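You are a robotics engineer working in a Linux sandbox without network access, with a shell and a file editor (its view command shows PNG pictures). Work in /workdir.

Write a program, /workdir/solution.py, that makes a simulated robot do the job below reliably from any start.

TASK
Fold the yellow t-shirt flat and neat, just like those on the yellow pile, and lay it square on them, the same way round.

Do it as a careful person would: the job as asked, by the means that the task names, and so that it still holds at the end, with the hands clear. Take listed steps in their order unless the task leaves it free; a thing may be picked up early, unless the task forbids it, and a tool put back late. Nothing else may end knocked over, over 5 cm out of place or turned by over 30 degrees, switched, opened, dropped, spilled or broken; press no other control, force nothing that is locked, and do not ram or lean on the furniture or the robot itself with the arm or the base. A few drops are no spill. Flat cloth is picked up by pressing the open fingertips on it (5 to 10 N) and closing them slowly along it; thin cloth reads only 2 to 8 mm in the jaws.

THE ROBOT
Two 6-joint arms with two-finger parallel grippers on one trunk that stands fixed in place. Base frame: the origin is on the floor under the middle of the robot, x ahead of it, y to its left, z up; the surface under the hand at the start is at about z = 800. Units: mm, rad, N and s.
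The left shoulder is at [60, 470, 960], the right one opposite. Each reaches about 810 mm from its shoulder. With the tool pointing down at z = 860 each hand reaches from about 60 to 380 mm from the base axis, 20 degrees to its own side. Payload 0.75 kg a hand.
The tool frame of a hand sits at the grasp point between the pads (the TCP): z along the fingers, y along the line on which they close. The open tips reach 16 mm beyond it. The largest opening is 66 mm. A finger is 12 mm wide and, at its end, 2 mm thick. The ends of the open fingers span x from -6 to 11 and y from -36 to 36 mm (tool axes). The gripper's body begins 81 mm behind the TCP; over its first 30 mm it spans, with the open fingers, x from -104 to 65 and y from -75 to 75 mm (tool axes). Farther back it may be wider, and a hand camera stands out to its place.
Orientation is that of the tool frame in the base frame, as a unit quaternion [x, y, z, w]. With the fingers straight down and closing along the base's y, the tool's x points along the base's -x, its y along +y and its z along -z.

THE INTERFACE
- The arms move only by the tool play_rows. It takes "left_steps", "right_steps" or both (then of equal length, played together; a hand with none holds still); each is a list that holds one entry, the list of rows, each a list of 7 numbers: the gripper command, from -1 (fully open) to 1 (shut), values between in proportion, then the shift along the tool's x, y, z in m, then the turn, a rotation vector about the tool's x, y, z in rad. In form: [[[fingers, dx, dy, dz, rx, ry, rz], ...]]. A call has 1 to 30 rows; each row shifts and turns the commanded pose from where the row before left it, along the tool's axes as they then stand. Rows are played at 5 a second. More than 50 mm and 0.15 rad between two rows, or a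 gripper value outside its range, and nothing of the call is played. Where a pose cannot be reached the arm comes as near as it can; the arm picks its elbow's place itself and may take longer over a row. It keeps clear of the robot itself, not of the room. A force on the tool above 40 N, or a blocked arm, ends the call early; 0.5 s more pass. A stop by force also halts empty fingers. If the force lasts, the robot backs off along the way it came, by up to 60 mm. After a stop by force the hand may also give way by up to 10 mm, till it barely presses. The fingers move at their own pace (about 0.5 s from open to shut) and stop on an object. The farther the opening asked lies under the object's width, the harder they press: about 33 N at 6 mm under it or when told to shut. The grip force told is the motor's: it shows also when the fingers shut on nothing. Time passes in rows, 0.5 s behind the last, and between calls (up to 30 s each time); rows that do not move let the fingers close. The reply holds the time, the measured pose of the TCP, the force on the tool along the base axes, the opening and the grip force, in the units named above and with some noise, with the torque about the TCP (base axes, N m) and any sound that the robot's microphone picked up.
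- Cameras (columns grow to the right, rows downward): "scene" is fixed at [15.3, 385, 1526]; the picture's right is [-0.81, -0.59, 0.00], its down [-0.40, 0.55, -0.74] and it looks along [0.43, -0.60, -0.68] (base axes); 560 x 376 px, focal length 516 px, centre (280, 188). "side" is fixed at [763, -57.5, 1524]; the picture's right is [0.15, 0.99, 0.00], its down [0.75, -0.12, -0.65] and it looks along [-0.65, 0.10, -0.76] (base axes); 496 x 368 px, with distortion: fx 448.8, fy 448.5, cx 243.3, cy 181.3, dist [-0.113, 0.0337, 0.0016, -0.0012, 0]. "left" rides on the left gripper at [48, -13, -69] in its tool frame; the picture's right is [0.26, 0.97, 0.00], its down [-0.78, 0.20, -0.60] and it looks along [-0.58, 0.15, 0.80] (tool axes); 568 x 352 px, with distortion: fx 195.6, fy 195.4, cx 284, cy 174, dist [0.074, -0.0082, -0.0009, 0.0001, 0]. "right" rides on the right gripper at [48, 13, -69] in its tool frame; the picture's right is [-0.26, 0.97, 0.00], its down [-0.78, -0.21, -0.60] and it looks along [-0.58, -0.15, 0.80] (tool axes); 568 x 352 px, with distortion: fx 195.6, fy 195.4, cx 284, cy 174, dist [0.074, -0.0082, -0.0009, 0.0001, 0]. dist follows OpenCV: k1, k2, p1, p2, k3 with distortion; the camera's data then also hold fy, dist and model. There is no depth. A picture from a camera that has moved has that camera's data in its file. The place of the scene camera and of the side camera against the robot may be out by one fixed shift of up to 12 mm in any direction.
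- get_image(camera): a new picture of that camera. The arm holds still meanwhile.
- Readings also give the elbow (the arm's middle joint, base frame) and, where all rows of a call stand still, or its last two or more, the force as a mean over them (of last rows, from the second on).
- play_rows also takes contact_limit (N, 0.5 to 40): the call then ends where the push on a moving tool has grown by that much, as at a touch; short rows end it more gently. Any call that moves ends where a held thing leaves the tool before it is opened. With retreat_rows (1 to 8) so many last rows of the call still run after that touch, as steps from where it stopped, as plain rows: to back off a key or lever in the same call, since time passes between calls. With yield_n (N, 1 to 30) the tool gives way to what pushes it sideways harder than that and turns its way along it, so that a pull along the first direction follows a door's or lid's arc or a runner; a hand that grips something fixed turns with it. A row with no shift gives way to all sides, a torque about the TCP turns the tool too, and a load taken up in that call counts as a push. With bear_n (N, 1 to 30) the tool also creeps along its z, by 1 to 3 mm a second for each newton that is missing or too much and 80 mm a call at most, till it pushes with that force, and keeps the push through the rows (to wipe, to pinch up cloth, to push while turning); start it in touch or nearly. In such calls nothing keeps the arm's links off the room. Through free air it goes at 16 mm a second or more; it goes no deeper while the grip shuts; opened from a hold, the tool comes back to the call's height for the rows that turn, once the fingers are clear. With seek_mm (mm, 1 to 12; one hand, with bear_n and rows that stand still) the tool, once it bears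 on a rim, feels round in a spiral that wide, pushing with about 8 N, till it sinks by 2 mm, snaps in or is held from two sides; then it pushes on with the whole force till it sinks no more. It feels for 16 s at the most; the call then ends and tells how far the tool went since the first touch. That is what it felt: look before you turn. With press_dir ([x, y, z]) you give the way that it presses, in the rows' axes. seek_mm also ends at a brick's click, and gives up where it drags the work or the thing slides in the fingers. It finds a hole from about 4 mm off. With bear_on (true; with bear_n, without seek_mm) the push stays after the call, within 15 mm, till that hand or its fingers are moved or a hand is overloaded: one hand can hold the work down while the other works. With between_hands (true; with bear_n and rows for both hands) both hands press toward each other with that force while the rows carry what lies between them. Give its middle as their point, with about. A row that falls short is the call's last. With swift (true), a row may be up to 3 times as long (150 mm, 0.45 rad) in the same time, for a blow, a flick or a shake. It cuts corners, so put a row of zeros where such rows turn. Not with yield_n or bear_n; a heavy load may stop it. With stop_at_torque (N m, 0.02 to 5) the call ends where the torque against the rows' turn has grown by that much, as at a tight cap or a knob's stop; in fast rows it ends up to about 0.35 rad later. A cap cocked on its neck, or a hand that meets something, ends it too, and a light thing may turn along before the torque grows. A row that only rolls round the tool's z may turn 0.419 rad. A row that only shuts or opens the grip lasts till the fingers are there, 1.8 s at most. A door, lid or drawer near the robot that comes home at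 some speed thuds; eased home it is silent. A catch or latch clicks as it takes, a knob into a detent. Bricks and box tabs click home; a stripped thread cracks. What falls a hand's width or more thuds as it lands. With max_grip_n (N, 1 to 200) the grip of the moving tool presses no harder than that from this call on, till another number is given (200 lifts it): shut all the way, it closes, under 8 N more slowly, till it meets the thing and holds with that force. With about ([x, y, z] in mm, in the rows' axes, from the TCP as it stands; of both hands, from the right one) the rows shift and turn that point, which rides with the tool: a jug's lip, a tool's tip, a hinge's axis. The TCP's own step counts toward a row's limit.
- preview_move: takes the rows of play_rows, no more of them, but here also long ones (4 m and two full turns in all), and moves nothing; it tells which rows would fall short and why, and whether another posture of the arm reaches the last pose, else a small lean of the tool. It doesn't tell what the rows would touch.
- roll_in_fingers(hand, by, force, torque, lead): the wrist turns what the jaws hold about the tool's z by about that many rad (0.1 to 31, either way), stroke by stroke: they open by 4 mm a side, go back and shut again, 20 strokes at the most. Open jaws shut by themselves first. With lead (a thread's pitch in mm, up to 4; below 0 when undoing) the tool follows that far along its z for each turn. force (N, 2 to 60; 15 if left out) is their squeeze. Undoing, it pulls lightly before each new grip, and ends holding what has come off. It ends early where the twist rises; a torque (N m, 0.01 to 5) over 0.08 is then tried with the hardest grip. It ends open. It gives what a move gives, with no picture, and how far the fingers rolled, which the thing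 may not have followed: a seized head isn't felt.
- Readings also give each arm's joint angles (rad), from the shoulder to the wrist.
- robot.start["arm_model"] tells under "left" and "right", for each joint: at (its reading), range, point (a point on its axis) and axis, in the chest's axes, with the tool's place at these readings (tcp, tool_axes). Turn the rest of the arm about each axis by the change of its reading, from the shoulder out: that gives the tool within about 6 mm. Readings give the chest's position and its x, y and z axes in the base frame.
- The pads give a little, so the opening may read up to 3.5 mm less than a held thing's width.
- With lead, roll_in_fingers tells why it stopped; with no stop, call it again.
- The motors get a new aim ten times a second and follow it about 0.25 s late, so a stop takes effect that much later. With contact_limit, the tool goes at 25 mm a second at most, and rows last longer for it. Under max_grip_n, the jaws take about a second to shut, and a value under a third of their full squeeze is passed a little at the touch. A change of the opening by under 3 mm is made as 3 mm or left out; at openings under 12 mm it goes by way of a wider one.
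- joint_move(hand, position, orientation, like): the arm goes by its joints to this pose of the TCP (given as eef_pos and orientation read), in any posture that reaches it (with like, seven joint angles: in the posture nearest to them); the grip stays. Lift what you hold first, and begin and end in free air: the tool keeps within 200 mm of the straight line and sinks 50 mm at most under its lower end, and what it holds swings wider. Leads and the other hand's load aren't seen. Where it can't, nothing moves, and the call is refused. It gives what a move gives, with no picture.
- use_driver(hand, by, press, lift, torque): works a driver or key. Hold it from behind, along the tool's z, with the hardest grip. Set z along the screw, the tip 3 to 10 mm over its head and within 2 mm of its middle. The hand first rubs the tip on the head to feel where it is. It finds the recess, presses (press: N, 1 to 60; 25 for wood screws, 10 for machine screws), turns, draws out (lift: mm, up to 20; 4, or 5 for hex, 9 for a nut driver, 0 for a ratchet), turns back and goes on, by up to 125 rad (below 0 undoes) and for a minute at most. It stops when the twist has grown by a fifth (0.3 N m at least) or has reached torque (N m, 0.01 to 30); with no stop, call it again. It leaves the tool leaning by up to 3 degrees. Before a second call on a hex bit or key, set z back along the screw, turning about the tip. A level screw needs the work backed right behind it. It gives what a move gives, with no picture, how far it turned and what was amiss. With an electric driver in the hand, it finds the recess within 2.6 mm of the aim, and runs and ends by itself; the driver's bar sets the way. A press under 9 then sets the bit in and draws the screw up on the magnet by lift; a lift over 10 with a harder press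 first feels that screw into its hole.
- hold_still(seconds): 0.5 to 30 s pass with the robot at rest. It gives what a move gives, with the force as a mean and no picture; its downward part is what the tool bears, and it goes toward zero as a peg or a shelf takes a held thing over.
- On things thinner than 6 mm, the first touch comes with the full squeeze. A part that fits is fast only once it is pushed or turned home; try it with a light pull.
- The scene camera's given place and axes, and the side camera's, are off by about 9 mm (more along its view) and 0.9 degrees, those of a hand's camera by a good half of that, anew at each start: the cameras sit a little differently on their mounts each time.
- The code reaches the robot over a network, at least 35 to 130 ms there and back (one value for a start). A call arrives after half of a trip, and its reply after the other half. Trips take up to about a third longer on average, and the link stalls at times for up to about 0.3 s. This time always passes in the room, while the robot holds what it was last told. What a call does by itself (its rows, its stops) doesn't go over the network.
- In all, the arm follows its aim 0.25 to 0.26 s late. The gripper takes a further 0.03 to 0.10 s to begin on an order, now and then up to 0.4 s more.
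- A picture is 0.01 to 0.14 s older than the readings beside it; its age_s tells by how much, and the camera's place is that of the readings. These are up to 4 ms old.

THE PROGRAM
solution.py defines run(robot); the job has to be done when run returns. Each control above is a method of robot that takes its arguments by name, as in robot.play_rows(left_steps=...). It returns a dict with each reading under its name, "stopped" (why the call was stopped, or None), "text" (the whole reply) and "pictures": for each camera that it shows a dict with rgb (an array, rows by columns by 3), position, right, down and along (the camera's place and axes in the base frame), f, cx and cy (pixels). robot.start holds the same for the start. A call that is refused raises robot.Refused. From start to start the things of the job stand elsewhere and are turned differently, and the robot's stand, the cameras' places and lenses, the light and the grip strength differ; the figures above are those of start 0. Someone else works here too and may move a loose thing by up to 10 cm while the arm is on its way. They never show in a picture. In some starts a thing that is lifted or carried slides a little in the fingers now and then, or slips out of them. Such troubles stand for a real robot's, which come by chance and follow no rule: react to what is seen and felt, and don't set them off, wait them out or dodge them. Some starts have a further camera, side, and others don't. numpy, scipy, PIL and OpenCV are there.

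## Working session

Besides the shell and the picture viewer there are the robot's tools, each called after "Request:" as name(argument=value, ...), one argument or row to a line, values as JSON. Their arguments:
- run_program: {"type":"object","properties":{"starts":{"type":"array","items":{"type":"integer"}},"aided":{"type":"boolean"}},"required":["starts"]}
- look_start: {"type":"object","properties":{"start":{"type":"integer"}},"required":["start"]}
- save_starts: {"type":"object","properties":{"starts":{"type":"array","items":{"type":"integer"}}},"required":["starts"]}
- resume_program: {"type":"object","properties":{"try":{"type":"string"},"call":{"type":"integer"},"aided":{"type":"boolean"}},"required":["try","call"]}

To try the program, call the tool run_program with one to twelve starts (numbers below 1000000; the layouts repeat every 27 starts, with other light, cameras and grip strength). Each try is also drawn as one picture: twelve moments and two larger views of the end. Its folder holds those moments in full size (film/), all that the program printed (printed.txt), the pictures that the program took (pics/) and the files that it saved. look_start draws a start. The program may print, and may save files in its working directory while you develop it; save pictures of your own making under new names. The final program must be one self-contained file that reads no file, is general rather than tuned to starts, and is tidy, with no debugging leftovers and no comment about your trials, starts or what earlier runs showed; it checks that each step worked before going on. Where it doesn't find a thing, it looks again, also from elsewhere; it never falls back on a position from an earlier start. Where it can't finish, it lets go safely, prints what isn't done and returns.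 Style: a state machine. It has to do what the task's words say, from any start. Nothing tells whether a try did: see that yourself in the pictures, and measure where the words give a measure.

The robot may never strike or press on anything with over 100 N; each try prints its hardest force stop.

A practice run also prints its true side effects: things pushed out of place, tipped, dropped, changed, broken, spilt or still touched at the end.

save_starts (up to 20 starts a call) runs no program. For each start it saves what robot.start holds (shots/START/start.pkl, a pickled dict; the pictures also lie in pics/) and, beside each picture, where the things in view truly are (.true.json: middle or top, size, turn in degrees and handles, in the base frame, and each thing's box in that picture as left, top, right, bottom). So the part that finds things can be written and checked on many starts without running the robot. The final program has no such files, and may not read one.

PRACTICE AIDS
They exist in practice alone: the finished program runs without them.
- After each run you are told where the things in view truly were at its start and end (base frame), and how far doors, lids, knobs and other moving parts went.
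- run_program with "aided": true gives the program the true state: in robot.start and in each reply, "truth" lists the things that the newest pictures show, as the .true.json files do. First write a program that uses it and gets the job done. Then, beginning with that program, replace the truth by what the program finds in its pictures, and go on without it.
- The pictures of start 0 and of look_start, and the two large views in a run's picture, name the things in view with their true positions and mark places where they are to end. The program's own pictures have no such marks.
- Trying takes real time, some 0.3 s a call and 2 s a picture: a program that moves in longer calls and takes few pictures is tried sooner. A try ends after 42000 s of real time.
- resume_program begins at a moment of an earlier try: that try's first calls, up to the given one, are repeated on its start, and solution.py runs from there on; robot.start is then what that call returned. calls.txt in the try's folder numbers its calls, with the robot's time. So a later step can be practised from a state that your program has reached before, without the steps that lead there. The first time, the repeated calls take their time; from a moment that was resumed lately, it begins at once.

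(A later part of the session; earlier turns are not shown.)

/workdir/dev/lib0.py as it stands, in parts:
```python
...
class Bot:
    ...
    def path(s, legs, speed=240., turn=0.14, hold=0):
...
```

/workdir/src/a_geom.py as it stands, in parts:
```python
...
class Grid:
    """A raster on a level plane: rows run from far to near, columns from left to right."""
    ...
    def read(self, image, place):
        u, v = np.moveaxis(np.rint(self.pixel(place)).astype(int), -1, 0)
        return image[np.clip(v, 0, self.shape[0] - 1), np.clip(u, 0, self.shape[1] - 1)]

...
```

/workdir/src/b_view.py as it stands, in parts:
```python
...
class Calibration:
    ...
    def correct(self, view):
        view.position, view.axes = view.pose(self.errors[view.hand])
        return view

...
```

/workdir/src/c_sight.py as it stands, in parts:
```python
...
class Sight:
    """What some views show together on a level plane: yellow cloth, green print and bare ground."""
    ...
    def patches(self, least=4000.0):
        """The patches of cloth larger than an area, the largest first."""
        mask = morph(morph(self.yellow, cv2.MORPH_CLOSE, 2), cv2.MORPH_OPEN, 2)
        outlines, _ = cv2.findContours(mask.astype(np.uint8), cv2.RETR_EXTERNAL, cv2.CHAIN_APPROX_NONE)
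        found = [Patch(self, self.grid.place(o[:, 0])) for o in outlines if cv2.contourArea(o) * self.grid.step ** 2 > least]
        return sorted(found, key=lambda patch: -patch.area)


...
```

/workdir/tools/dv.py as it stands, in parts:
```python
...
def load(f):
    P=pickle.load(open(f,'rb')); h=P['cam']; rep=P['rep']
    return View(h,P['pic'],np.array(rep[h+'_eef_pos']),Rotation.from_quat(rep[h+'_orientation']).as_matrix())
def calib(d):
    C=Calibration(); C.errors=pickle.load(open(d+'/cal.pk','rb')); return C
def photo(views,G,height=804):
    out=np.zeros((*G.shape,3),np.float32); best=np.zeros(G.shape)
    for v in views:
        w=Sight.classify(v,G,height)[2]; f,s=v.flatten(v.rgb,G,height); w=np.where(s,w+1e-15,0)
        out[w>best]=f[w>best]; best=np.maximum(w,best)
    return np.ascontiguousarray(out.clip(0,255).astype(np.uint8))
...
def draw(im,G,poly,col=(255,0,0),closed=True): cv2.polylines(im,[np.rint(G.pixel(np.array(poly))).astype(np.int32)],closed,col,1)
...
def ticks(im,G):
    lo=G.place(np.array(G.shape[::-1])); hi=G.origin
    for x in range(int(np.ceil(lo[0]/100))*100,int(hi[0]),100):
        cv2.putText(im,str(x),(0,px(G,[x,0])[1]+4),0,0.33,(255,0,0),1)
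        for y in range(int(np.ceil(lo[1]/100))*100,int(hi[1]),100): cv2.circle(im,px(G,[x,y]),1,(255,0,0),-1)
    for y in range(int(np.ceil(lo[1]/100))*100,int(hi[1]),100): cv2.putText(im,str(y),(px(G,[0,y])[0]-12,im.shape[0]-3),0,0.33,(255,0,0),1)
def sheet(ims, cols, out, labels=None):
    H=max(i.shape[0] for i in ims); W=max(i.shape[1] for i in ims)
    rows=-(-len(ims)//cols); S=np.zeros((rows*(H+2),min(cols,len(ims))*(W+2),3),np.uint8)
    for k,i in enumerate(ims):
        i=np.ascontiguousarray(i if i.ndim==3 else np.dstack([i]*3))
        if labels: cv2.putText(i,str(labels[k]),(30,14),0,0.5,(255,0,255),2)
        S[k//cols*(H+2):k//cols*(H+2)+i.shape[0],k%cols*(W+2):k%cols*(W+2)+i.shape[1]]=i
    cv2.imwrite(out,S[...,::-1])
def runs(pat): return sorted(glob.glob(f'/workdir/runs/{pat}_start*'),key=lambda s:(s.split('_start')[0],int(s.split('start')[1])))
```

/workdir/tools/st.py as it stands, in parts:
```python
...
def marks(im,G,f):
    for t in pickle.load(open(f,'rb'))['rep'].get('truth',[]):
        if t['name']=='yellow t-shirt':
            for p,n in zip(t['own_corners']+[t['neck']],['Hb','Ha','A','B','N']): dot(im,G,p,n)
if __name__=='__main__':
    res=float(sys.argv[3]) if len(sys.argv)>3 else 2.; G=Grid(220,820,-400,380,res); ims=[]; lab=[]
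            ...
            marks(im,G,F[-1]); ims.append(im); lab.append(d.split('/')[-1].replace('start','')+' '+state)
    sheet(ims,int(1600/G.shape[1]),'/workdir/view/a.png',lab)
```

Request:
run_program(
  starts=[8,9,13,14,15,16,18,19],
  aided=true,
)

```text
start 8: the program ran to its end; ended at 80 s after 62 calls; force stops 0; side effects: none; picture: runs/010_start8/film.png
truly, at the start (base frame, mm): yellow t-shirt middle [458.0, -162.0, 832.0], its own corners (two of the hem, then the upper outer ends) [[445.0, -102.0, 801.0], [485.0, -159.0, 801.0], [433.0, -265.0, 804.0], [418.0, -184.0, 801.0]], the middle of its top edge [423.0, -172.0, 859.0], 18% lying open; unstapled canvas middle [420.0, 500.0, 810.0], turned 90.0 degrees
truly, at the end (base frame, mm): yellow t-shirt middle [512.0, -5.0, 811.0], its own corners (two of the hem, then the upper outer ends) [[393.0, 231.0, 802.0], [584.0, 229.0, 813.0], [498.0, -123.0, 831.0], [294.0, -142.0, 803.0]], the middle of its top edge [541.0, -92.0, 801.0], 54% lying open; unstapled canvas middle [420.0, 500.0, 810.0], turned 90.0 degrees
truly, parts that move: staple gun lever turns from 0 (shut) to 22 (open) degrees: -0 at the start, -0 to -0 on the way, -0 at the end; hair dryer switch turns from -12 (shut) to 12 (open) degrees: -12 at the start, -12 to -12 on the way, -12 at the end
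twist 50 0 150.0
lay_flat assess misfit 3.2 area 126 green [0. 0. 0.]
assess TROUBLE no side lies free

start 9: the program ran to its end; ended at 163 s after 128 calls; force stops 0; side effects: none; picture: runs/010_start9/film.png
truly, at the start (base frame, mm): yellow t-shirt middle [521.0, -68.0, 832.0], its own corners (two of the hem, then the upper outer ends) [[493.0, -14.0, 801.0], [546.0, -58.0, 801.0], [525.0, -174.0, 804.0], [489.0, -100.0, 801.0]], the middle of its top edge [490.0, -87.0, 859.0], 18% lying open
truly, at the end (base frame, mm): yellow t-shirt middle [553.0, -565.0, 863.0], its own corners (two of the hem, then the upper outer ends) [[593.0, -539.0, 822.0], [575.0, -600.0, 852.0], [642.0, -606.0, 829.0], [606.0, -465.0, 829.0]], the middle of its top edge [659.0, -545.0, 836.0], 26% lying open; folded yellow t-shirt middle [481.0, -582.0, 840.0], turned -79.0 degrees; folded yellow t-shirt middle [484.0, -583.0, 819.0], turned -81.0 degrees; shirt board middle [481.0, -589.0, 804.0], turned -80.0 degrees; unstapled canvas middle [420.0, 500.0, 810.0], turned 90.0 degrees; staple gun lever middle [625.0, 527.0, 937.0], turned to -0.0 degrees (shut 0.0, open 22.0)
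truly, parts that move: staple gun lever turns from 0 (shut) to 22 (open) degrees: -0 at the start, -0 to -0 on the way, -0 at the end; hair dryer switch turns from -12 (shut) to 12 (open) degrees: -12 at the start, -12 to -12 on the way, -12 at the end
twist 75 0 150.0
lay_flat assess misfit 2.6 area 121 green [0. 0. 0.]
lay_flat assess misfit 3.4 area 127 green [0. 0. 0.]
fold_near assess misfit 2.3 area 131 green [0. 0. 0.]
check_strip Box(centre=array([437.6, -56.5]), along=array([ 0.2, -1. ]), length=np.float64(475.74367637175396), width=np.float64(268.89990906847345))
check_pack Box(centre=array([ 451.5, -154.9]), along=array([ 0.1, -1. ]), length=np.float64(276.4431437614422), width=np.float64(268.372933719642))
inspect TROUBLE a move fell short

start 13: the program ran to its end; ended at 136 s after 107 calls; force stops 0; side effects: fern tee is still touched; picture: runs/010_start13/film.png
truly, at the start (base frame, mm): yellow t-shirt middle [481.0, -196.0, 832.0], its own corners (two of the hem, then the upper outer ends) [[481.0, -135.0, 801.0], [508.0, -199.0, 801.0], [435.0, -292.0, 804.0], [438.0, -210.0, 801.0]], the middle of its top edge [445.0, -199.0, 859.0], 18% lying open
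truly, at the end (base frame, mm): yellow t-shirt middle [565.0, -692.0, 871.0], its own corners (two of the hem, then the upper outer ends) [[590.0, -595.0, 836.0], [583.0, -715.0, 811.0], [665.0, -730.0, 801.0], [640.0, -630.0, 838.0]], the middle of its top edge [593.0, -665.0, 836.0], 23% lying open; folded yellow t-shirt middle [468.0, -679.0, 840.0], turned -90.0 degrees; folded yellow t-shirt middle [466.0, -688.0, 819.0], turned -92.0 degrees; shirt board middle [467.0, -686.0, 804.0], turned -91.0 degrees; unstapled canvas middle [420.0, 400.0, 810.0], turned 90.0 degrees; staple gun lever middle [625.0, 427.0, 937.0], turned to -0.0 degrees (shut 0.0, open 22.0); rinsing jar middle [620.0, -1020.0, 850.0], turned 90.0 degrees; blunt pencil middle [714.0, -940.0, 803.0], turned 95.0 degrees; blunt pencil middle [742.0, -950.0, 803.0], turned 91.0 degrees
truly, parts that move: staple gun lever turns from 0 (shut) to 22 (open) degrees: -0 at the start, -0 to -0 on the way, -0 at the end; hair dryer switch turns from -12 (shut) to 12 (open) degrees: -12 at the start, -12 to -12 on the way, -12 at the end; sharpener button slides from 0 (shut) to 4 (open) mm: -0 at the start, -0 to -0 on the way, -0 at the end
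twist 75 0 100.0
lay_flat assess misfit 3.1 area 130 green [0. 0. 0.]
fold_near assess misfit 3.3 area 120 green [0. 0. 0.]
check_strip Box(centre=array([432.9, -70.7]), along=array([ 0.1, -1. ]), length=np.float64(471.72523344019265), width=np.float64(258.2463792300479))
check_pack Box(centre=array([ 448.8, -182.7]), along=array([ 0.1, -1. ]), length=np.float64(242.25632317619872), width=np.float64(260.153887939335))
carry TROUBLE a move fell short

start 14: the program ran to its end; ended at 39 s after 29 calls; force stops 0; side effects: fern tee is still touched; picture: runs/010_start14/film.png
truly, at the start (base frame, mm): yellow t-shirt middle [519.0, -148.0, 832.0], its own corners (two of the hem, then the upper outer ends) [[493.0, -93.0, 801.0], [545.0, -139.0, 801.0], [520.0, -255.0, 804.0], [486.0, -180.0, 801.0]], the middle of its top edge [488.0, -166.0, 859.0], 18% lying open; unstapled canvas middle [420.0, 500.0, 810.0], turned 90.0 degrees
truly, at the end (base frame, mm): yellow t-shirt middle [464.0, -184.0, 922.0], its own corners (two of the hem, then the upper outer ends) [[408.0, -97.0, 803.0], [464.0, -191.0, 829.0], [475.0, -232.0, 1167.0], [360.0, -67.0, 801.0]], the middle of its top edge [468.0, -252.0, 930.0], 16% lying open
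truly, parts that move: staple gun lever turns from 0 (shut) to 22 (open) degrees: -0 at the start, -0 to -0 on the way, -0 at the end
twist 50 30 100.0
take_tail TROUBLE stopped in row 13 (right hand): the arm was blocked; the commanded pose is now the measured one

start 15: the program ran to its end; ended at 60 s after 47 calls; force stops 0; side effects: none; picture: runs/010_start15/film.png
truly, at the start (base frame, mm): yellow t-shirt middle [493.0, -157.0, 832.0], its own corners (two of the hem, then the upper outer ends) [[471.0, -100.0, 801.0], [519.0, -150.0, 801.0], [484.0, -264.0, 804.0], [457.0, -186.0, 801.0]], the middle of its top edge [460.0, -172.0, 859.0], 18% lying open
truly, at the end (base frame, mm): yellow t-shirt middle [572.0, -41.0, 809.0], its own corners (two of the hem, then the upper outer ends) [[616.0, 215.0, 810.0], [479.0, -5.0, 804.0], [617.0, -296.0, 819.0], [464.0, 142.0, 801.0]], the middle of its top edge [437.0, -132.0, 802.0], 51% lying open; unstapled canvas middle [420.0, 500.0, 810.0], turned 90.0 degrees; staple gun lever middle [625.0, 527.0, 937.0], turned to -0.0 degrees (shut 0.0, open 22.0)
truly, parts that move: staple gun lever turns from 0 (shut) to 22 (open) degrees: -0 at the start, -0 to -0 on the way, -0 at the end
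twist 75 30 100.0
assess TROUBLE no side lies free

start 16: the program ran to its end; ended at 142 s after 109 calls; force stops 0; side effects: none; picture: runs/010_start16/film.png
truly, at the start (base frame, mm): yellow t-shirt middle [481.0, -172.0, 832.0], its own corners (two of the hem, then the upper outer ends) [[453.0, -118.0, 801.0], [506.0, -162.0, 801.0], [485.0, -278.0, 804.0], [449.0, -204.0, 801.0]], the middle of its top edge [450.0, -191.0, 859.0], 18% lying open
truly, at the end (base frame, mm): yellow t-shirt middle [535.0, -559.0, 870.0], its own corners (two of the hem, then the upper outer ends) [[581.0, -482.0, 849.0], [566.0, -587.0, 851.0], [667.0, -592.0, 810.0], [608.0, -487.0, 825.0]], the middle of its top edge [582.0, -518.0, 862.0], 24% lying open; folded yellow t-shirt middle [485.0, -563.0, 840.0], turned -71.0 degrees; folded yellow t-shirt middle [488.0, -566.0, 819.0], turned -73.0 degrees; shirt board middle [487.0, -570.0, 804.0], turned -72.0 degrees; unstapled canvas middle [420.0, 500.0, 810.0], turned 90.0 degrees; staple gun lever middle [625.0, 527.0, 937.0], turned to -0.0 degrees (shut 0.0, open 22.0); rinsing jar middle [620.0, -920.0, 850.0], turned 90.0 degrees
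truly, parts that move: staple gun lever turns from 0 (shut) to 22 (open) degrees: -0 at the start, -0 to -0 on the way, -0 at the end; hair dryer switch turns from -12 (shut) to 12 (open) degrees: -12 at the start, -12 to -12 on the way, -12 at the end
twist 50 0 150.0
lay_flat assess misfit 3.1 area 124 green [0. 0. 0.]
fold_near assess misfit 3.0 area 126 green [0. 0. 0.]
check_strip Box(centre=array([440. , -66.4]), along=array([ 0.1, -1. ]), length=np.float64(466.82485141721986), width=np.float64(250.32425745239703))
check_pack Box(centre=array([ 446.5, -176.8]), along=array([ 0.1, -1. ]), length=np.float64(252.6420395384236), width=np.float64(251.929568790566))
inspect TROUBLE a move fell short

start 18: the program ran to its end; ended at 145 s after 106 calls; force stops 0; side effects: none; picture: runs/010_start18/film.png
truly, at the start (base frame, mm): yellow t-shirt middle [557.0, -201.0, 832.0], its own corners (two of the hem, then the upper outer ends) [[515.0, -157.0, 801.0], [579.0, -185.0, 801.0], [590.0, -302.0, 804.0], [535.0, -241.0, 801.0]], the middle of its top edge [533.0, -228.0, 859.0], 18% lying open
truly, at the end (base frame, mm): yellow t-shirt middle [559.0, -631.0, 867.0], its own corners (two of the hem, then the upper outer ends) [[612.0, -561.0, 855.0], [577.0, -662.0, 852.0], [681.0, -658.0, 816.0], [601.0, -507.0, 822.0]], the middle of its top edge [643.0, -599.0, 850.0], 28% lying open; folded yellow t-shirt middle [527.0, -640.0, 840.0], turned -77.0 degrees; folded yellow t-shirt middle [530.0, -642.0, 819.0], turned -80.0 degrees; shirt board middle [528.0, -647.0, 804.0], turned -79.0 degrees; unstapled canvas middle [470.0, 450.0, 810.0], turned 90.0 degrees
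truly, parts that move: staple gun lever turns from 0 (shut) to 22 (open) degrees: -0 at the start, -0 to -0 on the way, -0 at the end; hair dryer switch turns from -12 (shut) to 12 (open) degrees: -12 at the start, -12 to -12 on the way, -12 at the end
twist 50 30 150.0
lay_flat assess misfit 2.8 area 133 green [0. 0. 0.]
fold_near assess misfit 3.9 area 116 green [0. 0. 0.]
check_strip Box(centre=array([455.2, -74.3]), along=array([ 0.2, -1. ]), length=np.float64(479.9667733382239), width=np.float64(247.29731379607068))
check_pack Box(centre=array([ 473. , -172.5]), along=array([ 0.2, -1. ]), length=np.float64(273.2533989569115), width=np.float64(245.80355656694894))
inspect TROUBLE a move fell short

start 19: the program ran to its end; ended at 114 s after 95 calls; force stops 0; side effects: none; picture: runs/010_start19/film.png
truly, at the start (base frame, mm): yellow t-shirt middle [493.0, -216.0, 832.0], its own corners (two of the hem, then the upper outer ends) [[485.0, -156.0, 801.0], [520.0, -215.0, 801.0], [461.0, -318.0, 804.0], [452.0, -236.0, 801.0]], the middle of its top edge [458.0, -224.0, 859.0], 18% lying open; unstapled canvas middle [470.0, 450.0, 810.0], turned 90.0 degrees
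truly, at the end (base frame, mm): yellow t-shirt middle [454.0, -46.0, 807.0], its own corners (two of the hem, then the upper outer ends) [[354.0, 125.0, 802.0], [517.0, 209.0, 817.0], [474.0, -171.0, 815.0], [451.0, -151.0, 819.0]], the middle of its top edge [469.0, -260.0, 802.0], 63% lying open; unstapled canvas middle [470.0, 450.0, 810.0], turned 90.0 degrees; staple gun lever middle [675.0, 477.0, 937.0], turned to -0.0 degrees (shut 0.0, open 22.0)
truly, parts that move: staple gun lever turns from 0 (shut) to 22 (open) degrees: -0 at the start, -0 to -0 on the way, -0 at the end; hair dryer switch turns from -12 (shut) to 12 (open) degrees: -12 at the start, -12 to -12 on the way, -12 at the end
twist 75 30 150.0
lay_flat assess misfit 2.9 area 117 green [0. 0. 0.]
lay_flat assess misfit 3.1 area 127 green [0. 0. 0.]
fold_near assess misfit 4.7 area 122 green [0. 0. 0.]
check_strip Box(centre=array([447.5, -33.1]), along=array([ 0.1, -1. ]), length=np.float64(478.277936412396), width=np.float64(265.68240386732435))
fold_half TROUBLE the right hand cannot reach the cloth
```

```bash
cd /workdir
cat > tools/seq.py <<'EOF'
"""seq.py RUN starts|all states [res] [box]: ortho photos of each group of views made in these states"""
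exec(open('/workdir/tools/st.py').read().split("if __name__")[0])
def groups(d,states):
    out=[]; last=None
    for f in sorted(glob.glob(d+'/v*.pkl')):
        st=os.path.basename(f)[5:].rsplit('_',1)[0]; t=pickle.load(open(f,'rb'))['rep']['time_s']
        if last is None or st!=last[0] or t-last[1]>5: out.append((st,[]))
        out[-1][1].append(f); last=st,t
    return [g for g in out if g[0] in states]
if __name__=='__main__':
    res=float(sys.argv[4]) if len(sys.argv)>4 else 2.; box=eval(sys.argv[5]) if len(sys.argv)>5 else (240,760,-380,320); G=Grid(*box,res); ims=[]; lab=[]
    for d in runs(sys.argv[1]):
        if sys.argv[2]!='all' and d.split('start')[1].split('_')[0] not in sys.argv[2].split(','): continue
        C=calib(d)
        for st,F in groups(d,sys.argv[3].split(',')):
            V=[C.correct(load(f)) for f in F]; im=photo(V,G); ticks(im,G)
            for p in Sight(V,G).patches()[:1]: draw(im,G,p.outline)
            marks(im,G,F[-1]); ims.append(im); lab.append(d.split('/')[-1].replace('start','')+' '+st)
    sheet(ims,int(1800/G.shape[1]),'/workdir/view/a.png',lab)
EOF
export OMP_NUM_THREADS=1; python3 tools/seq.py 010 all assess,check_strip,check_pack 2.0
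```

```text
(no output)
```

View /workdir/view/a.png

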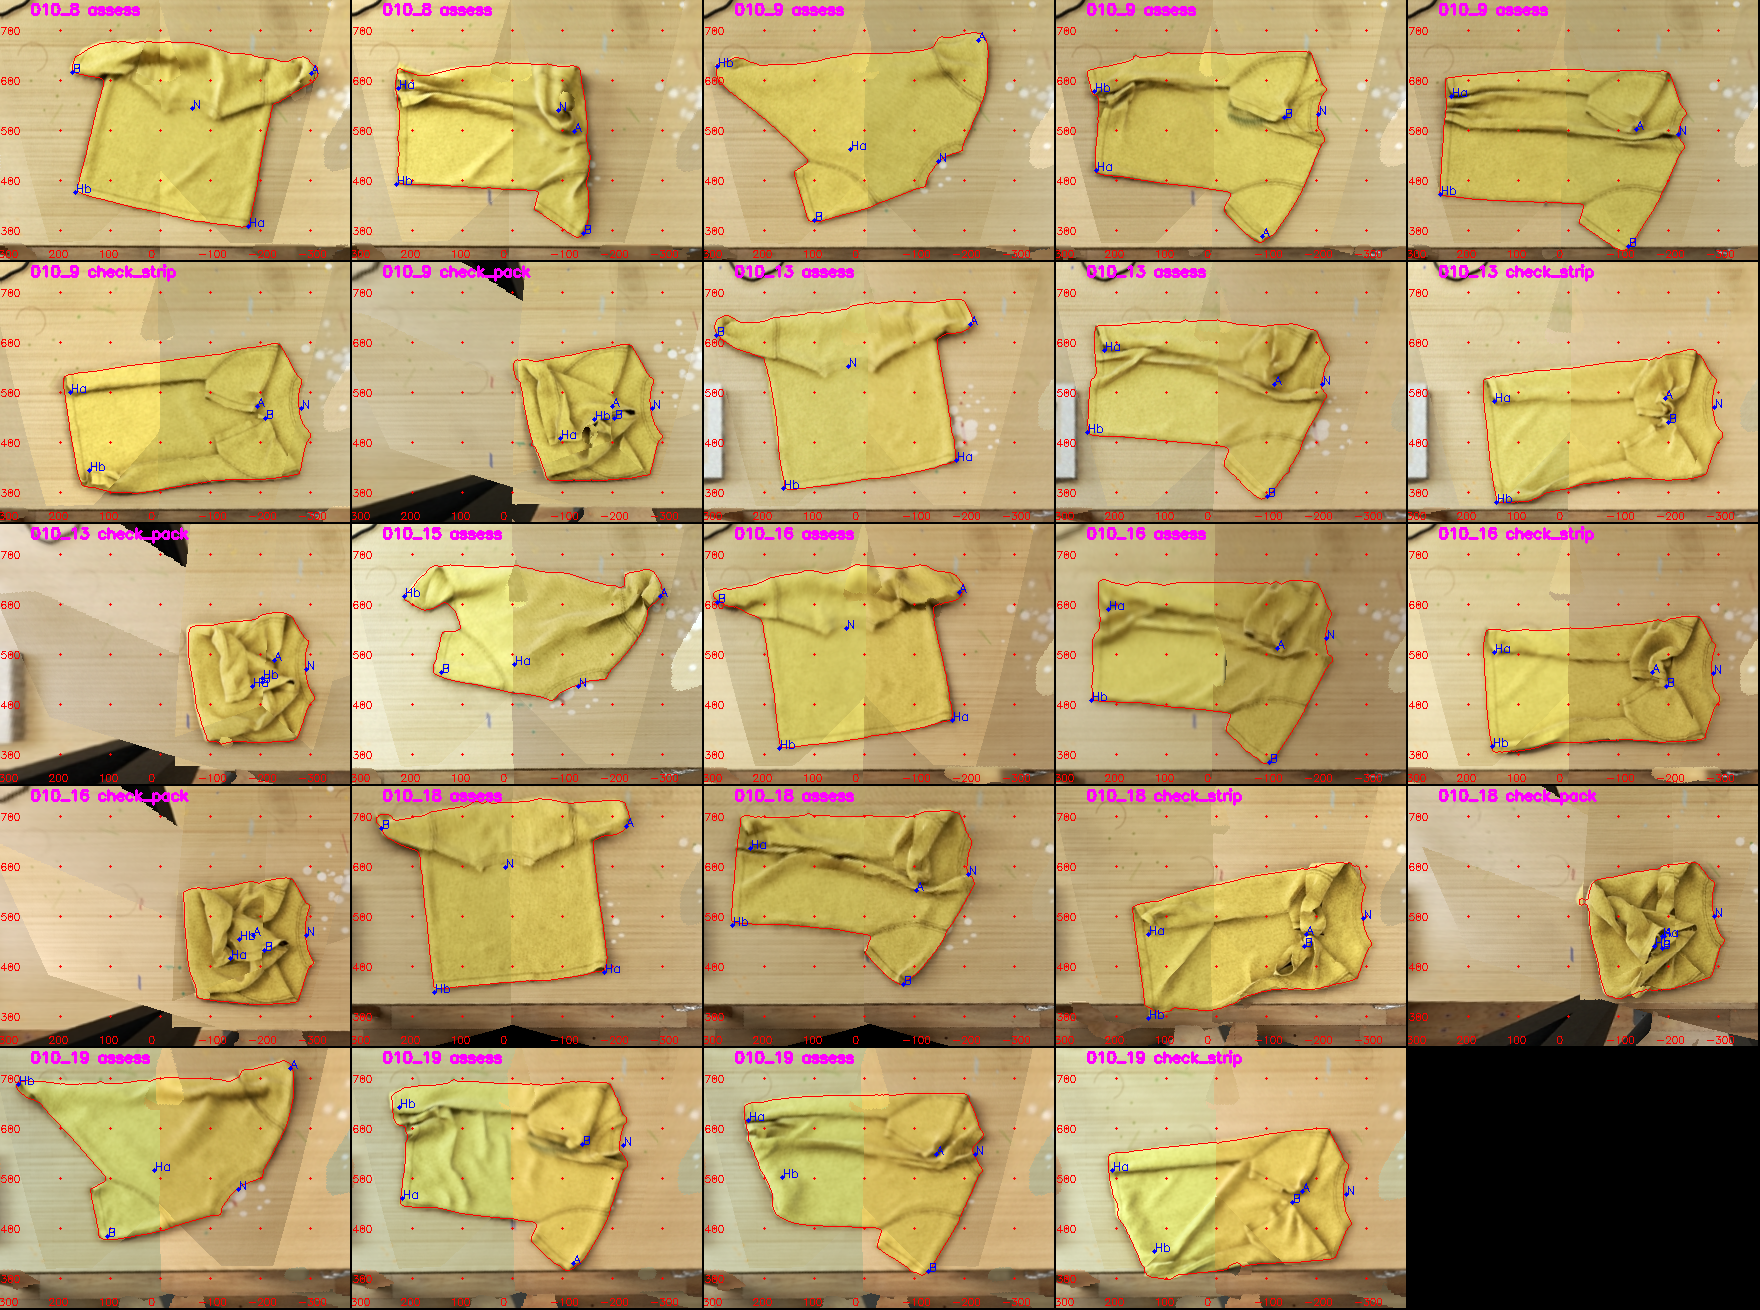

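```bash
cd /workdir; wc -l src/*.py dev/*.py tools/*; ls runs | tail -20
```

```text
  126 src/a_geom.py
  139 src/b_view.py
  185 src/c_sight.py
  240 src/d_arms.py
  269 src/e_job.py
   19 dev/cam.py
   16 dev/e1.py
   13 dev/e2.py
   27 dev/e3.py
   44 dev/e4.py
   63 dev/hooks.py
   18 dev/kin.py
  107 dev/lib0.py
   10 dev/r1.py
   27 dev/r2.py
    2 tools/build.sh
   21 tools/calsag.py
   22 tools/caltest.py
   35 tools/chain.py
   20 tools/chainopt.py
   18 tools/common.py
   34 tools/dry.py
   34 tools/dv.py
   55 tools/fitmodel.py
   12 tools/mont.py
   18 tools/orth.py
   48 tools/reg.py
   19 tools/seq.py
   17 tools/sheet.py
    9 tools/sheet2.py
   22 tools/st.py
   15 tools/truepose.py
   10 tools/truths.py
 1714 total
008_start2
008_start3
008_start4
008_start7
009_start0
009_start1
009_start11
009_start18
009_start2
009_start4
009_start5
009_start7
010_start13
010_start14
010_start15
010_start16
010_start18
010_start19
010_start8
010_start9
```

```bash
cd /workdir; cat src/e_job.py
```

```text
# ---------------------------------------------------------------- the job

FOLDED_WIDTH, FOLDED_LENGTH = 215.0, 244.0
CORNER_HOLD, CUFF_HOLD = np.array([20.0, -26.0]), CUFF_TOP - (7.0, 29.0)

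# Laying a shirt that hangs by one side. Drawing it: how far the hands are short of lying flat, and how high.
DRAW = ((330, 520), (545, 495), (535, 370), (380, 270), (200, 190), (70, 145))
# Folding that side in: where the hands are from the fold, and how high; first the hem's hand, then the cuff's.
TUCK = (((3, 80), (38, 138)), ((8, 46), (5, 122)), ((-14, 36), (-60, 90)), ((-34, 22), (-116, 24)))


class Job:
    def __init__(self, robot):
        self.arms = Arms(robot)
        self.edge = 300.0
        self.shirt = None

    # ------------------------------------------------------------ looking

    def survey(self, thorough=False):
        """Looks at the work area, from a second place too where the shirt's outline is hidden."""
        stands = [mirrored(self.edge - 10, 135, 1165, 0, 3), mirrored(self.edge + 110, 200, 1115, -90, 5)]
        views = []
        for stand in stands:
            views += self.arms.views(stand)
            patches = self.shirt_patches(views)
            if patches and patches[0].hidden < 0.01 and not thorough:
                break
        if not patches:
            raise Trouble('the shirt is not in view')
        self.shirt = patches[0]
        return self.shirt

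    def circle(self, hand, place, z, count=3):
        """Views of a place from up to three sides."""
        side = SIDE[hand]
        stands = ((-110.0, 0.0, 0.0), (10.0, 75.0, -90.0), (10.0, -35.0, 80.0))[:count]
        return [self.arms.views({hand: placed(hand, min(place[0] + dx, 560.0), place[1] + side * dy, z, side * yaw)})[0]
                for dx, dy, yaw in stands]

    def shirt_patches(self, views):
        grid = Grid(self.edge - 30, self.edge + 540, -520, 460, 2.0)
        return [patch for patch in Sight(views, grid).patches() if patch.centre[1] > -400]

    def find_edge(self, views):
        """The x of the bench's near edge: coming from the middle, the first place where the wood ends."""
        grid = Grid(150, 640, -260, 260, 2.0)
        wood = []
        for view in views:
            light, seen = view.flatten(view.rgb.sum(-1), grid)
            yellow, _, weight = Sight.classify(view, grid, TABLE)
            usable = seen & (yellow < 0.3)
            middle = usable & (weight > 0) & (grid.places[..., 0] > 420)
            if middle.sum() > 500:
                wood.append(np.where(usable, light / np.median(light[middle]), np.nan))
        level = np.ma.median(np.ma.masked_invalid(np.hstack(wood)), axis=1).filled(0)
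        drop = np.maximum(level[:-4] - level[4:], 0) / (level[:-4] + 0.1) * (level[:-4] > 0.7)
        row = int(np.argmax(drop > 0.6 * drop.max()))
        row += int(np.argmax(drop[row:row + 6])) + 2
        return float(grid.places[row, 0, 0])

    # ------------------------------------------------------------ states

    def calibrate(self):
        stands = [(310, 135, 1165, 0, 10), (420, 200, 1090, -90, 0), (420, 200, 1190, -165, 30),
                  (460, 160, 1000, -30, 0), (400, 240, 1060, 50, 0), (380, 560, 1090, 0, 0)]
        views = [view for stand in stands for view in self.arms.views(mirrored(*stand))]
        self.agreed = self.arms.calibration.solve(views)
        self.edge = self.find_edge(views[:8])
        self.shirt = self.shirt_patches(views)[0]
        return 'hang_out'

    def hang_out(self):
        """Lifts the shirt by the flap that sticks out most and trails its lowest tip out on the bench."""
        arms, hand = self.arms, 'right'
        arms.to({'left': placed('left', self.edge + 60, 330, 1100)}, FAST)
        self.shirt = self.shirt_patches(self.circle(hand, self.shirt.centre, 1070.0))[0]
        end, way, _ = self.shirt.flaps()[0]
        pinch(arms, {hand: Grasp(end - way * 40, way, span=60.0)}, hover=60.0)
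        yaw = arms.goal[hand].yaw + wrap(-90 - heading(way)) + self.twist
        x = self.edge + 150
        arms.shift([hand], rise=150.0, speed=FAST)
        arms.to({hand: placed(hand, x, -60, 1180, yaw, 30, SHUT)}, FAST)
        arms.to({hand: placed(hand, x, 30, 1375, yaw, 80, SHUT)}, FAST).wait(2).play()
        check_hold(arms, [hand])
        for y, z, lean in ((-60, 1320, 65), (-200, 1200, 40), (-330, 1075, 15)):
            arms.to({hand: placed(hand, x, y, z, yaw, lean, SHUT)}, STEADY + 80)
        return 'take_tail'

    def take_tail(self):
        """Pinches the trailing tip with the left hand."""
        arms = self.arms
        tail = self.shirt_patches(self.circle('left', (self.edge + 150, 40), 1060.0, 2))[0]
        tip = tail.tip(LEFT)
        way = unit(tip - tail.around(tip, 70).mean(0))
        pinch(arms, {'left': Grasp(tip - way * 32, way)})
        check_hold(arms, HANDS)
        return 'spread'

    def spread(self):
        """Draws the shirt taut between the hands and lays it away from the robot."""
        arms = self.arms

        def hold(ahead, height, half):
            return mirrored(self.edge + ahead, half, TABLE + height, 0, 10, SHUT)

        arms.shift(['left'], rise=60.0)
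        arms.to(hold(130, 310, 205), FAST)
        for half in np.arange(246.0, 290.0, 14.0):
            arms.to(hold(90, 390, half), FAST).wait(2).play()
            check_hold(arms, HANDS)
            pull = (arms.force('right')[1] - arms.force('left')[1]) / 2
            if pull > 6.5:
                half -= pull - 4.0
                break
        for ahead, height in ((-25, 365), (100, 255), (255, 160), (365, 32)):
            arms.to(hold(ahead, height, half), STEADY + 60)
        let_go(arms, {hand: LEFT * SIDE[hand] for hand in HANDS}).play()
        return 'assess'

    def assess(self):
        shirt = self.survey()
        sides = [side for side in find_sides(shirt, SIDE_LINE, ARMPIT[0]) if side.misfit < 8]
        if sides:
            self.side = min(sides, key=lambda side: side.place(CUFF_TOP)[0])
            return 'fold_near' if self.lays and self.face_down() else 'lay_flat'
        side = find_sides(shirt, HEM_LINE, 180.0)[0]
        if side.misfit < 9:
            self.side = side if side.out[1] < 0 else side.opposite()
            return 'lay_flat'
        raise Trouble('no side lies free')

    def pinch_side(self):
        """Takes a side by its hem corner and its cuff; returns these spots, and the side's turn from lying across."""
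        shirt, side = self.shirt, self.side
        corner = shirt.tip(unit(side.out - side.along), side.origin, 70)
        cuff = shirt.tip(unit(side.out + 0.22 * side.along), side.place(CUFF_TOP - (30, 0)), 100)
        way = unit(cuff - shirt.around(cuff, 50).mean(0))
        spots = {'left': corner + side.place(CORNER_HOLD) - side.origin, 'right': cuff - way * 30}
        skew = wrap(heading(side.along) + 90)
        toward_hem = int(np.sign(left_of(side.out) @ -side.along))
        pinch(self.arms, {'left': Grasp(spots['left'], side.out, skew - 90, askew=tuple(sorted((-20 * toward_hem, 90 * toward_hem)))),
                          'right': Grasp(spots['right'], way, skew + (90 if skew < 45 else -90))})
        return spots, skew

    def lay_flat(self):
        """Hangs the shirt by one side, draws it over the bench's edge and folds that side in."""
        arms = self.arms
        _, skew = self.pinch_side()
        yaws = {hand: arms.goal[hand].yaw - skew for hand in HANDS}
        seam = np.array([self.edge + 25 + CUFF_TOP[1] + BODY_WIDTH, 235.0])
        flat = {'left': seam + CORNER_HOLD[::-1] * (1, -1), 'right': seam + CUFF_HOLD[::-1] * (1, -1) - LEFT * self.extra}
        ahead = left_of(unit(flat['right'] - flat['left']))
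        fold = seam[0] - (BODY_WIDTH - FOLDED_WIDTH) / 2

        def hold(places, heights, lean):
            return {hand: Pose(*place, TABLE + height, yaws[hand], lean, 0.0, SHUT) for hand, place, height in zip(HANDS, places, heights)}

        def drawn(short, height):
            return hold([flat[hand] - ahead * short for hand in HANDS], (height + self.tilt * (height > 300), height), 20)

        arms.shift(HANDS, rise=70.0)
        arms.to(drawn(290, 290), FAST)
        arms.to(drawn(*DRAW[0]), FAST).wait(2).play()
        check_hold(arms, HANDS)
        for row in DRAW[1:]:
            arms.to(drawn(*row), STEADY + 60)
        for row in TUCK:
            arms.to(hold([(fold + x, flat[hand][1]) for hand, (x, _) in zip(HANDS, row)], [h for _, h in row], 30), STEADY, 2)
        arms.wait().play()
        check_hold(arms, HANDS)
        release_flap(arms, HANDS, -AHEAD).play()
        self.lays += 1
        return 'assess'

    def far_edge(self):
        """A point on the far fold, and the fold's direction toward the collar."""
        local = self.side.local(self.shirt.outline)
        along = np.arange(40.0, 420.0, 10.0)
        depth = np.array([local[np.abs(local[:, 0] - u) < 5, 1].min(initial=0.0) for u in along])
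        slope, level = np.polyfit(along, depth, 1)
        return self.side.place((0.0, level)), unit(self.side.along + slope * self.side.out)

    def fold_near(self):
        """Draws the shirt nearer and square to the bench, and folds the near side in."""
        arms = self.arms
        corner, along = self.far_edge()
        spots, _ = self.pinch_side()
        skew = wrap(heading(along) + 90)
        far = max(self.edge + 235, 540.0)
        below = {hand: (corner - spot) @ left_of(along) for hand, spot in spots.items()}
        hem = (spots['left'] - corner) @ along - 20
        drawn = {hand: Pose(far - below[hand], self.hem_y - (spots[hand] - corner) @ along + hem, TABLE + 25 + 20 * (hand == 'right'),
                            arms.goal[hand].yaw - skew, grip=SHUT) for hand in HANDS}
        arms.shift(HANDS, rise=32.0)
        arms.to(drawn, STEADY - 60).wait().play()
        check_hold(arms, HANDS)
        flap = {hand: below[hand] - FOLDED_WIDTH - 4 for hand in HANDS}
        line = {hand: arms.actual(hand).x + flap[hand] for hand in HANDS}
        for share, height, lean in ((-0.5, 0.7, 0), (0.1, 0.85, -10), (0.65, 0.55, -25), (1.0, 0.0, -30)):
            arms.to({hand: drawn[hand]._replace(x=line[hand] + share * flap[hand], z=TABLE + 18 + height * flap[hand], lean_x=lean)
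                     for hand in HANDS}, STEADY, 2)
        arms.wait().play()
        check_hold(arms, HANDS)
        release_flap(arms, HANDS, AHEAD).play()
        return 'check_strip'

    def check_strip(self):
        self.box = self.survey(thorough=True).box(-LEFT)
        return 'fold_half'

    def fold_half(self):
        """Folds the hem onto the collar."""
        arms, strip, hand = self.arms, self.box, 'right'
        arms.to({'left': placed('left', self.edge + 20, 440, 1100)}, FAST)
        spot = strip.point(28 - strip.length / 2)
        pinch(arms, {hand: Grasp(spot, -strip.along, span=48.0, askew=(-90, 90))})
        held = arms.goal[hand]
        travel = strip.length - 2 * 28 - 22
        lean = 35.0
        for share, height in ((0.03, 50), (0.2, 0.8 * self.peak), (0.5, self.peak), (0.8, 0.7 * self.peak), (1.0, 32)):
            pose = held.at(spot + strip.along * share * travel, TABLE + height)
            arms.to({hand: pose.leaning(held.lean * (1 - share) - strip.along * lean * share)}, STEADY)
        arms.wait().play()
        check_hold(arms, [hand])
        release_flap(arms, [hand], strip.along).play()
        return 'check_pack'

    def check_pack(self):
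        self.arms.to({'left': placed('left', self.edge + 20, 440, 1100)}, FAST)
        views = self.circle('right', self.box.point(self.box.length / 4), 1120.0)
        self.shirt = self.shirt_patches(views)[0]
        self.box = self.shirt.box(self.box.along)
        return 'find_pile'

    def find_pile(self):
        self.circle('right', (500, -560), 1150.0)
        return 'carry'

    def carry(self):
        """Lifts the folded shirt by its fold, turns it over and lays it on the pile."""
        arms, pack, pile, hand = self.arms, self.box, self.pile, 'right'
        bite = 36.0
        spot = pack.point(bite - pack.length / 2)
        pinch(arms, {hand: Grasp(spot, -pack.along, span=62.0)}, hover=60.0)
        held = arms.goal[hand]
        hang = pack.length - bite
        for share, height in ((0.0, 40), (0.2, 130), (0.55, hang + 10), (0.7, hang + 95)):
            arms.to({hand: held.at(spot + pack.along * share * hang, TABLE + height)}, STEADY)
        arms.wait().play()
        check_hold(arms, [hand])
        yaw = held.yaw + wrap(heading(pile.along) - heading(-pack.along))

        def over(back, height, lean):
            return {hand: placed(hand, *pile.point(pile.length / 2 - back), self.pile_top + height, yaw, lean, SHUT)}

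        arms.to(over(-25, hang + 45, 20), STEADY).wait(3).play()
        check_hold(arms, [hand])
        for back, height, lean in ((-15, 0.95, 25), (0.15 * hang, 0.8, 30), (0.5 * hang, 0.58, 40), (0.8 * hang, 0.33, 48), (hang, 0.07, 50)):
            arms.to(over(back, height * hang, lean), SLOW + 50)
        arms.wait().play()
        release_flap(arms, [hand], -pile.along, 36.0).play()
        return 'inspect'

    def inspect(self):
        self.circle('right', self.pile.centre, 1150.0)
        return 'done'
```

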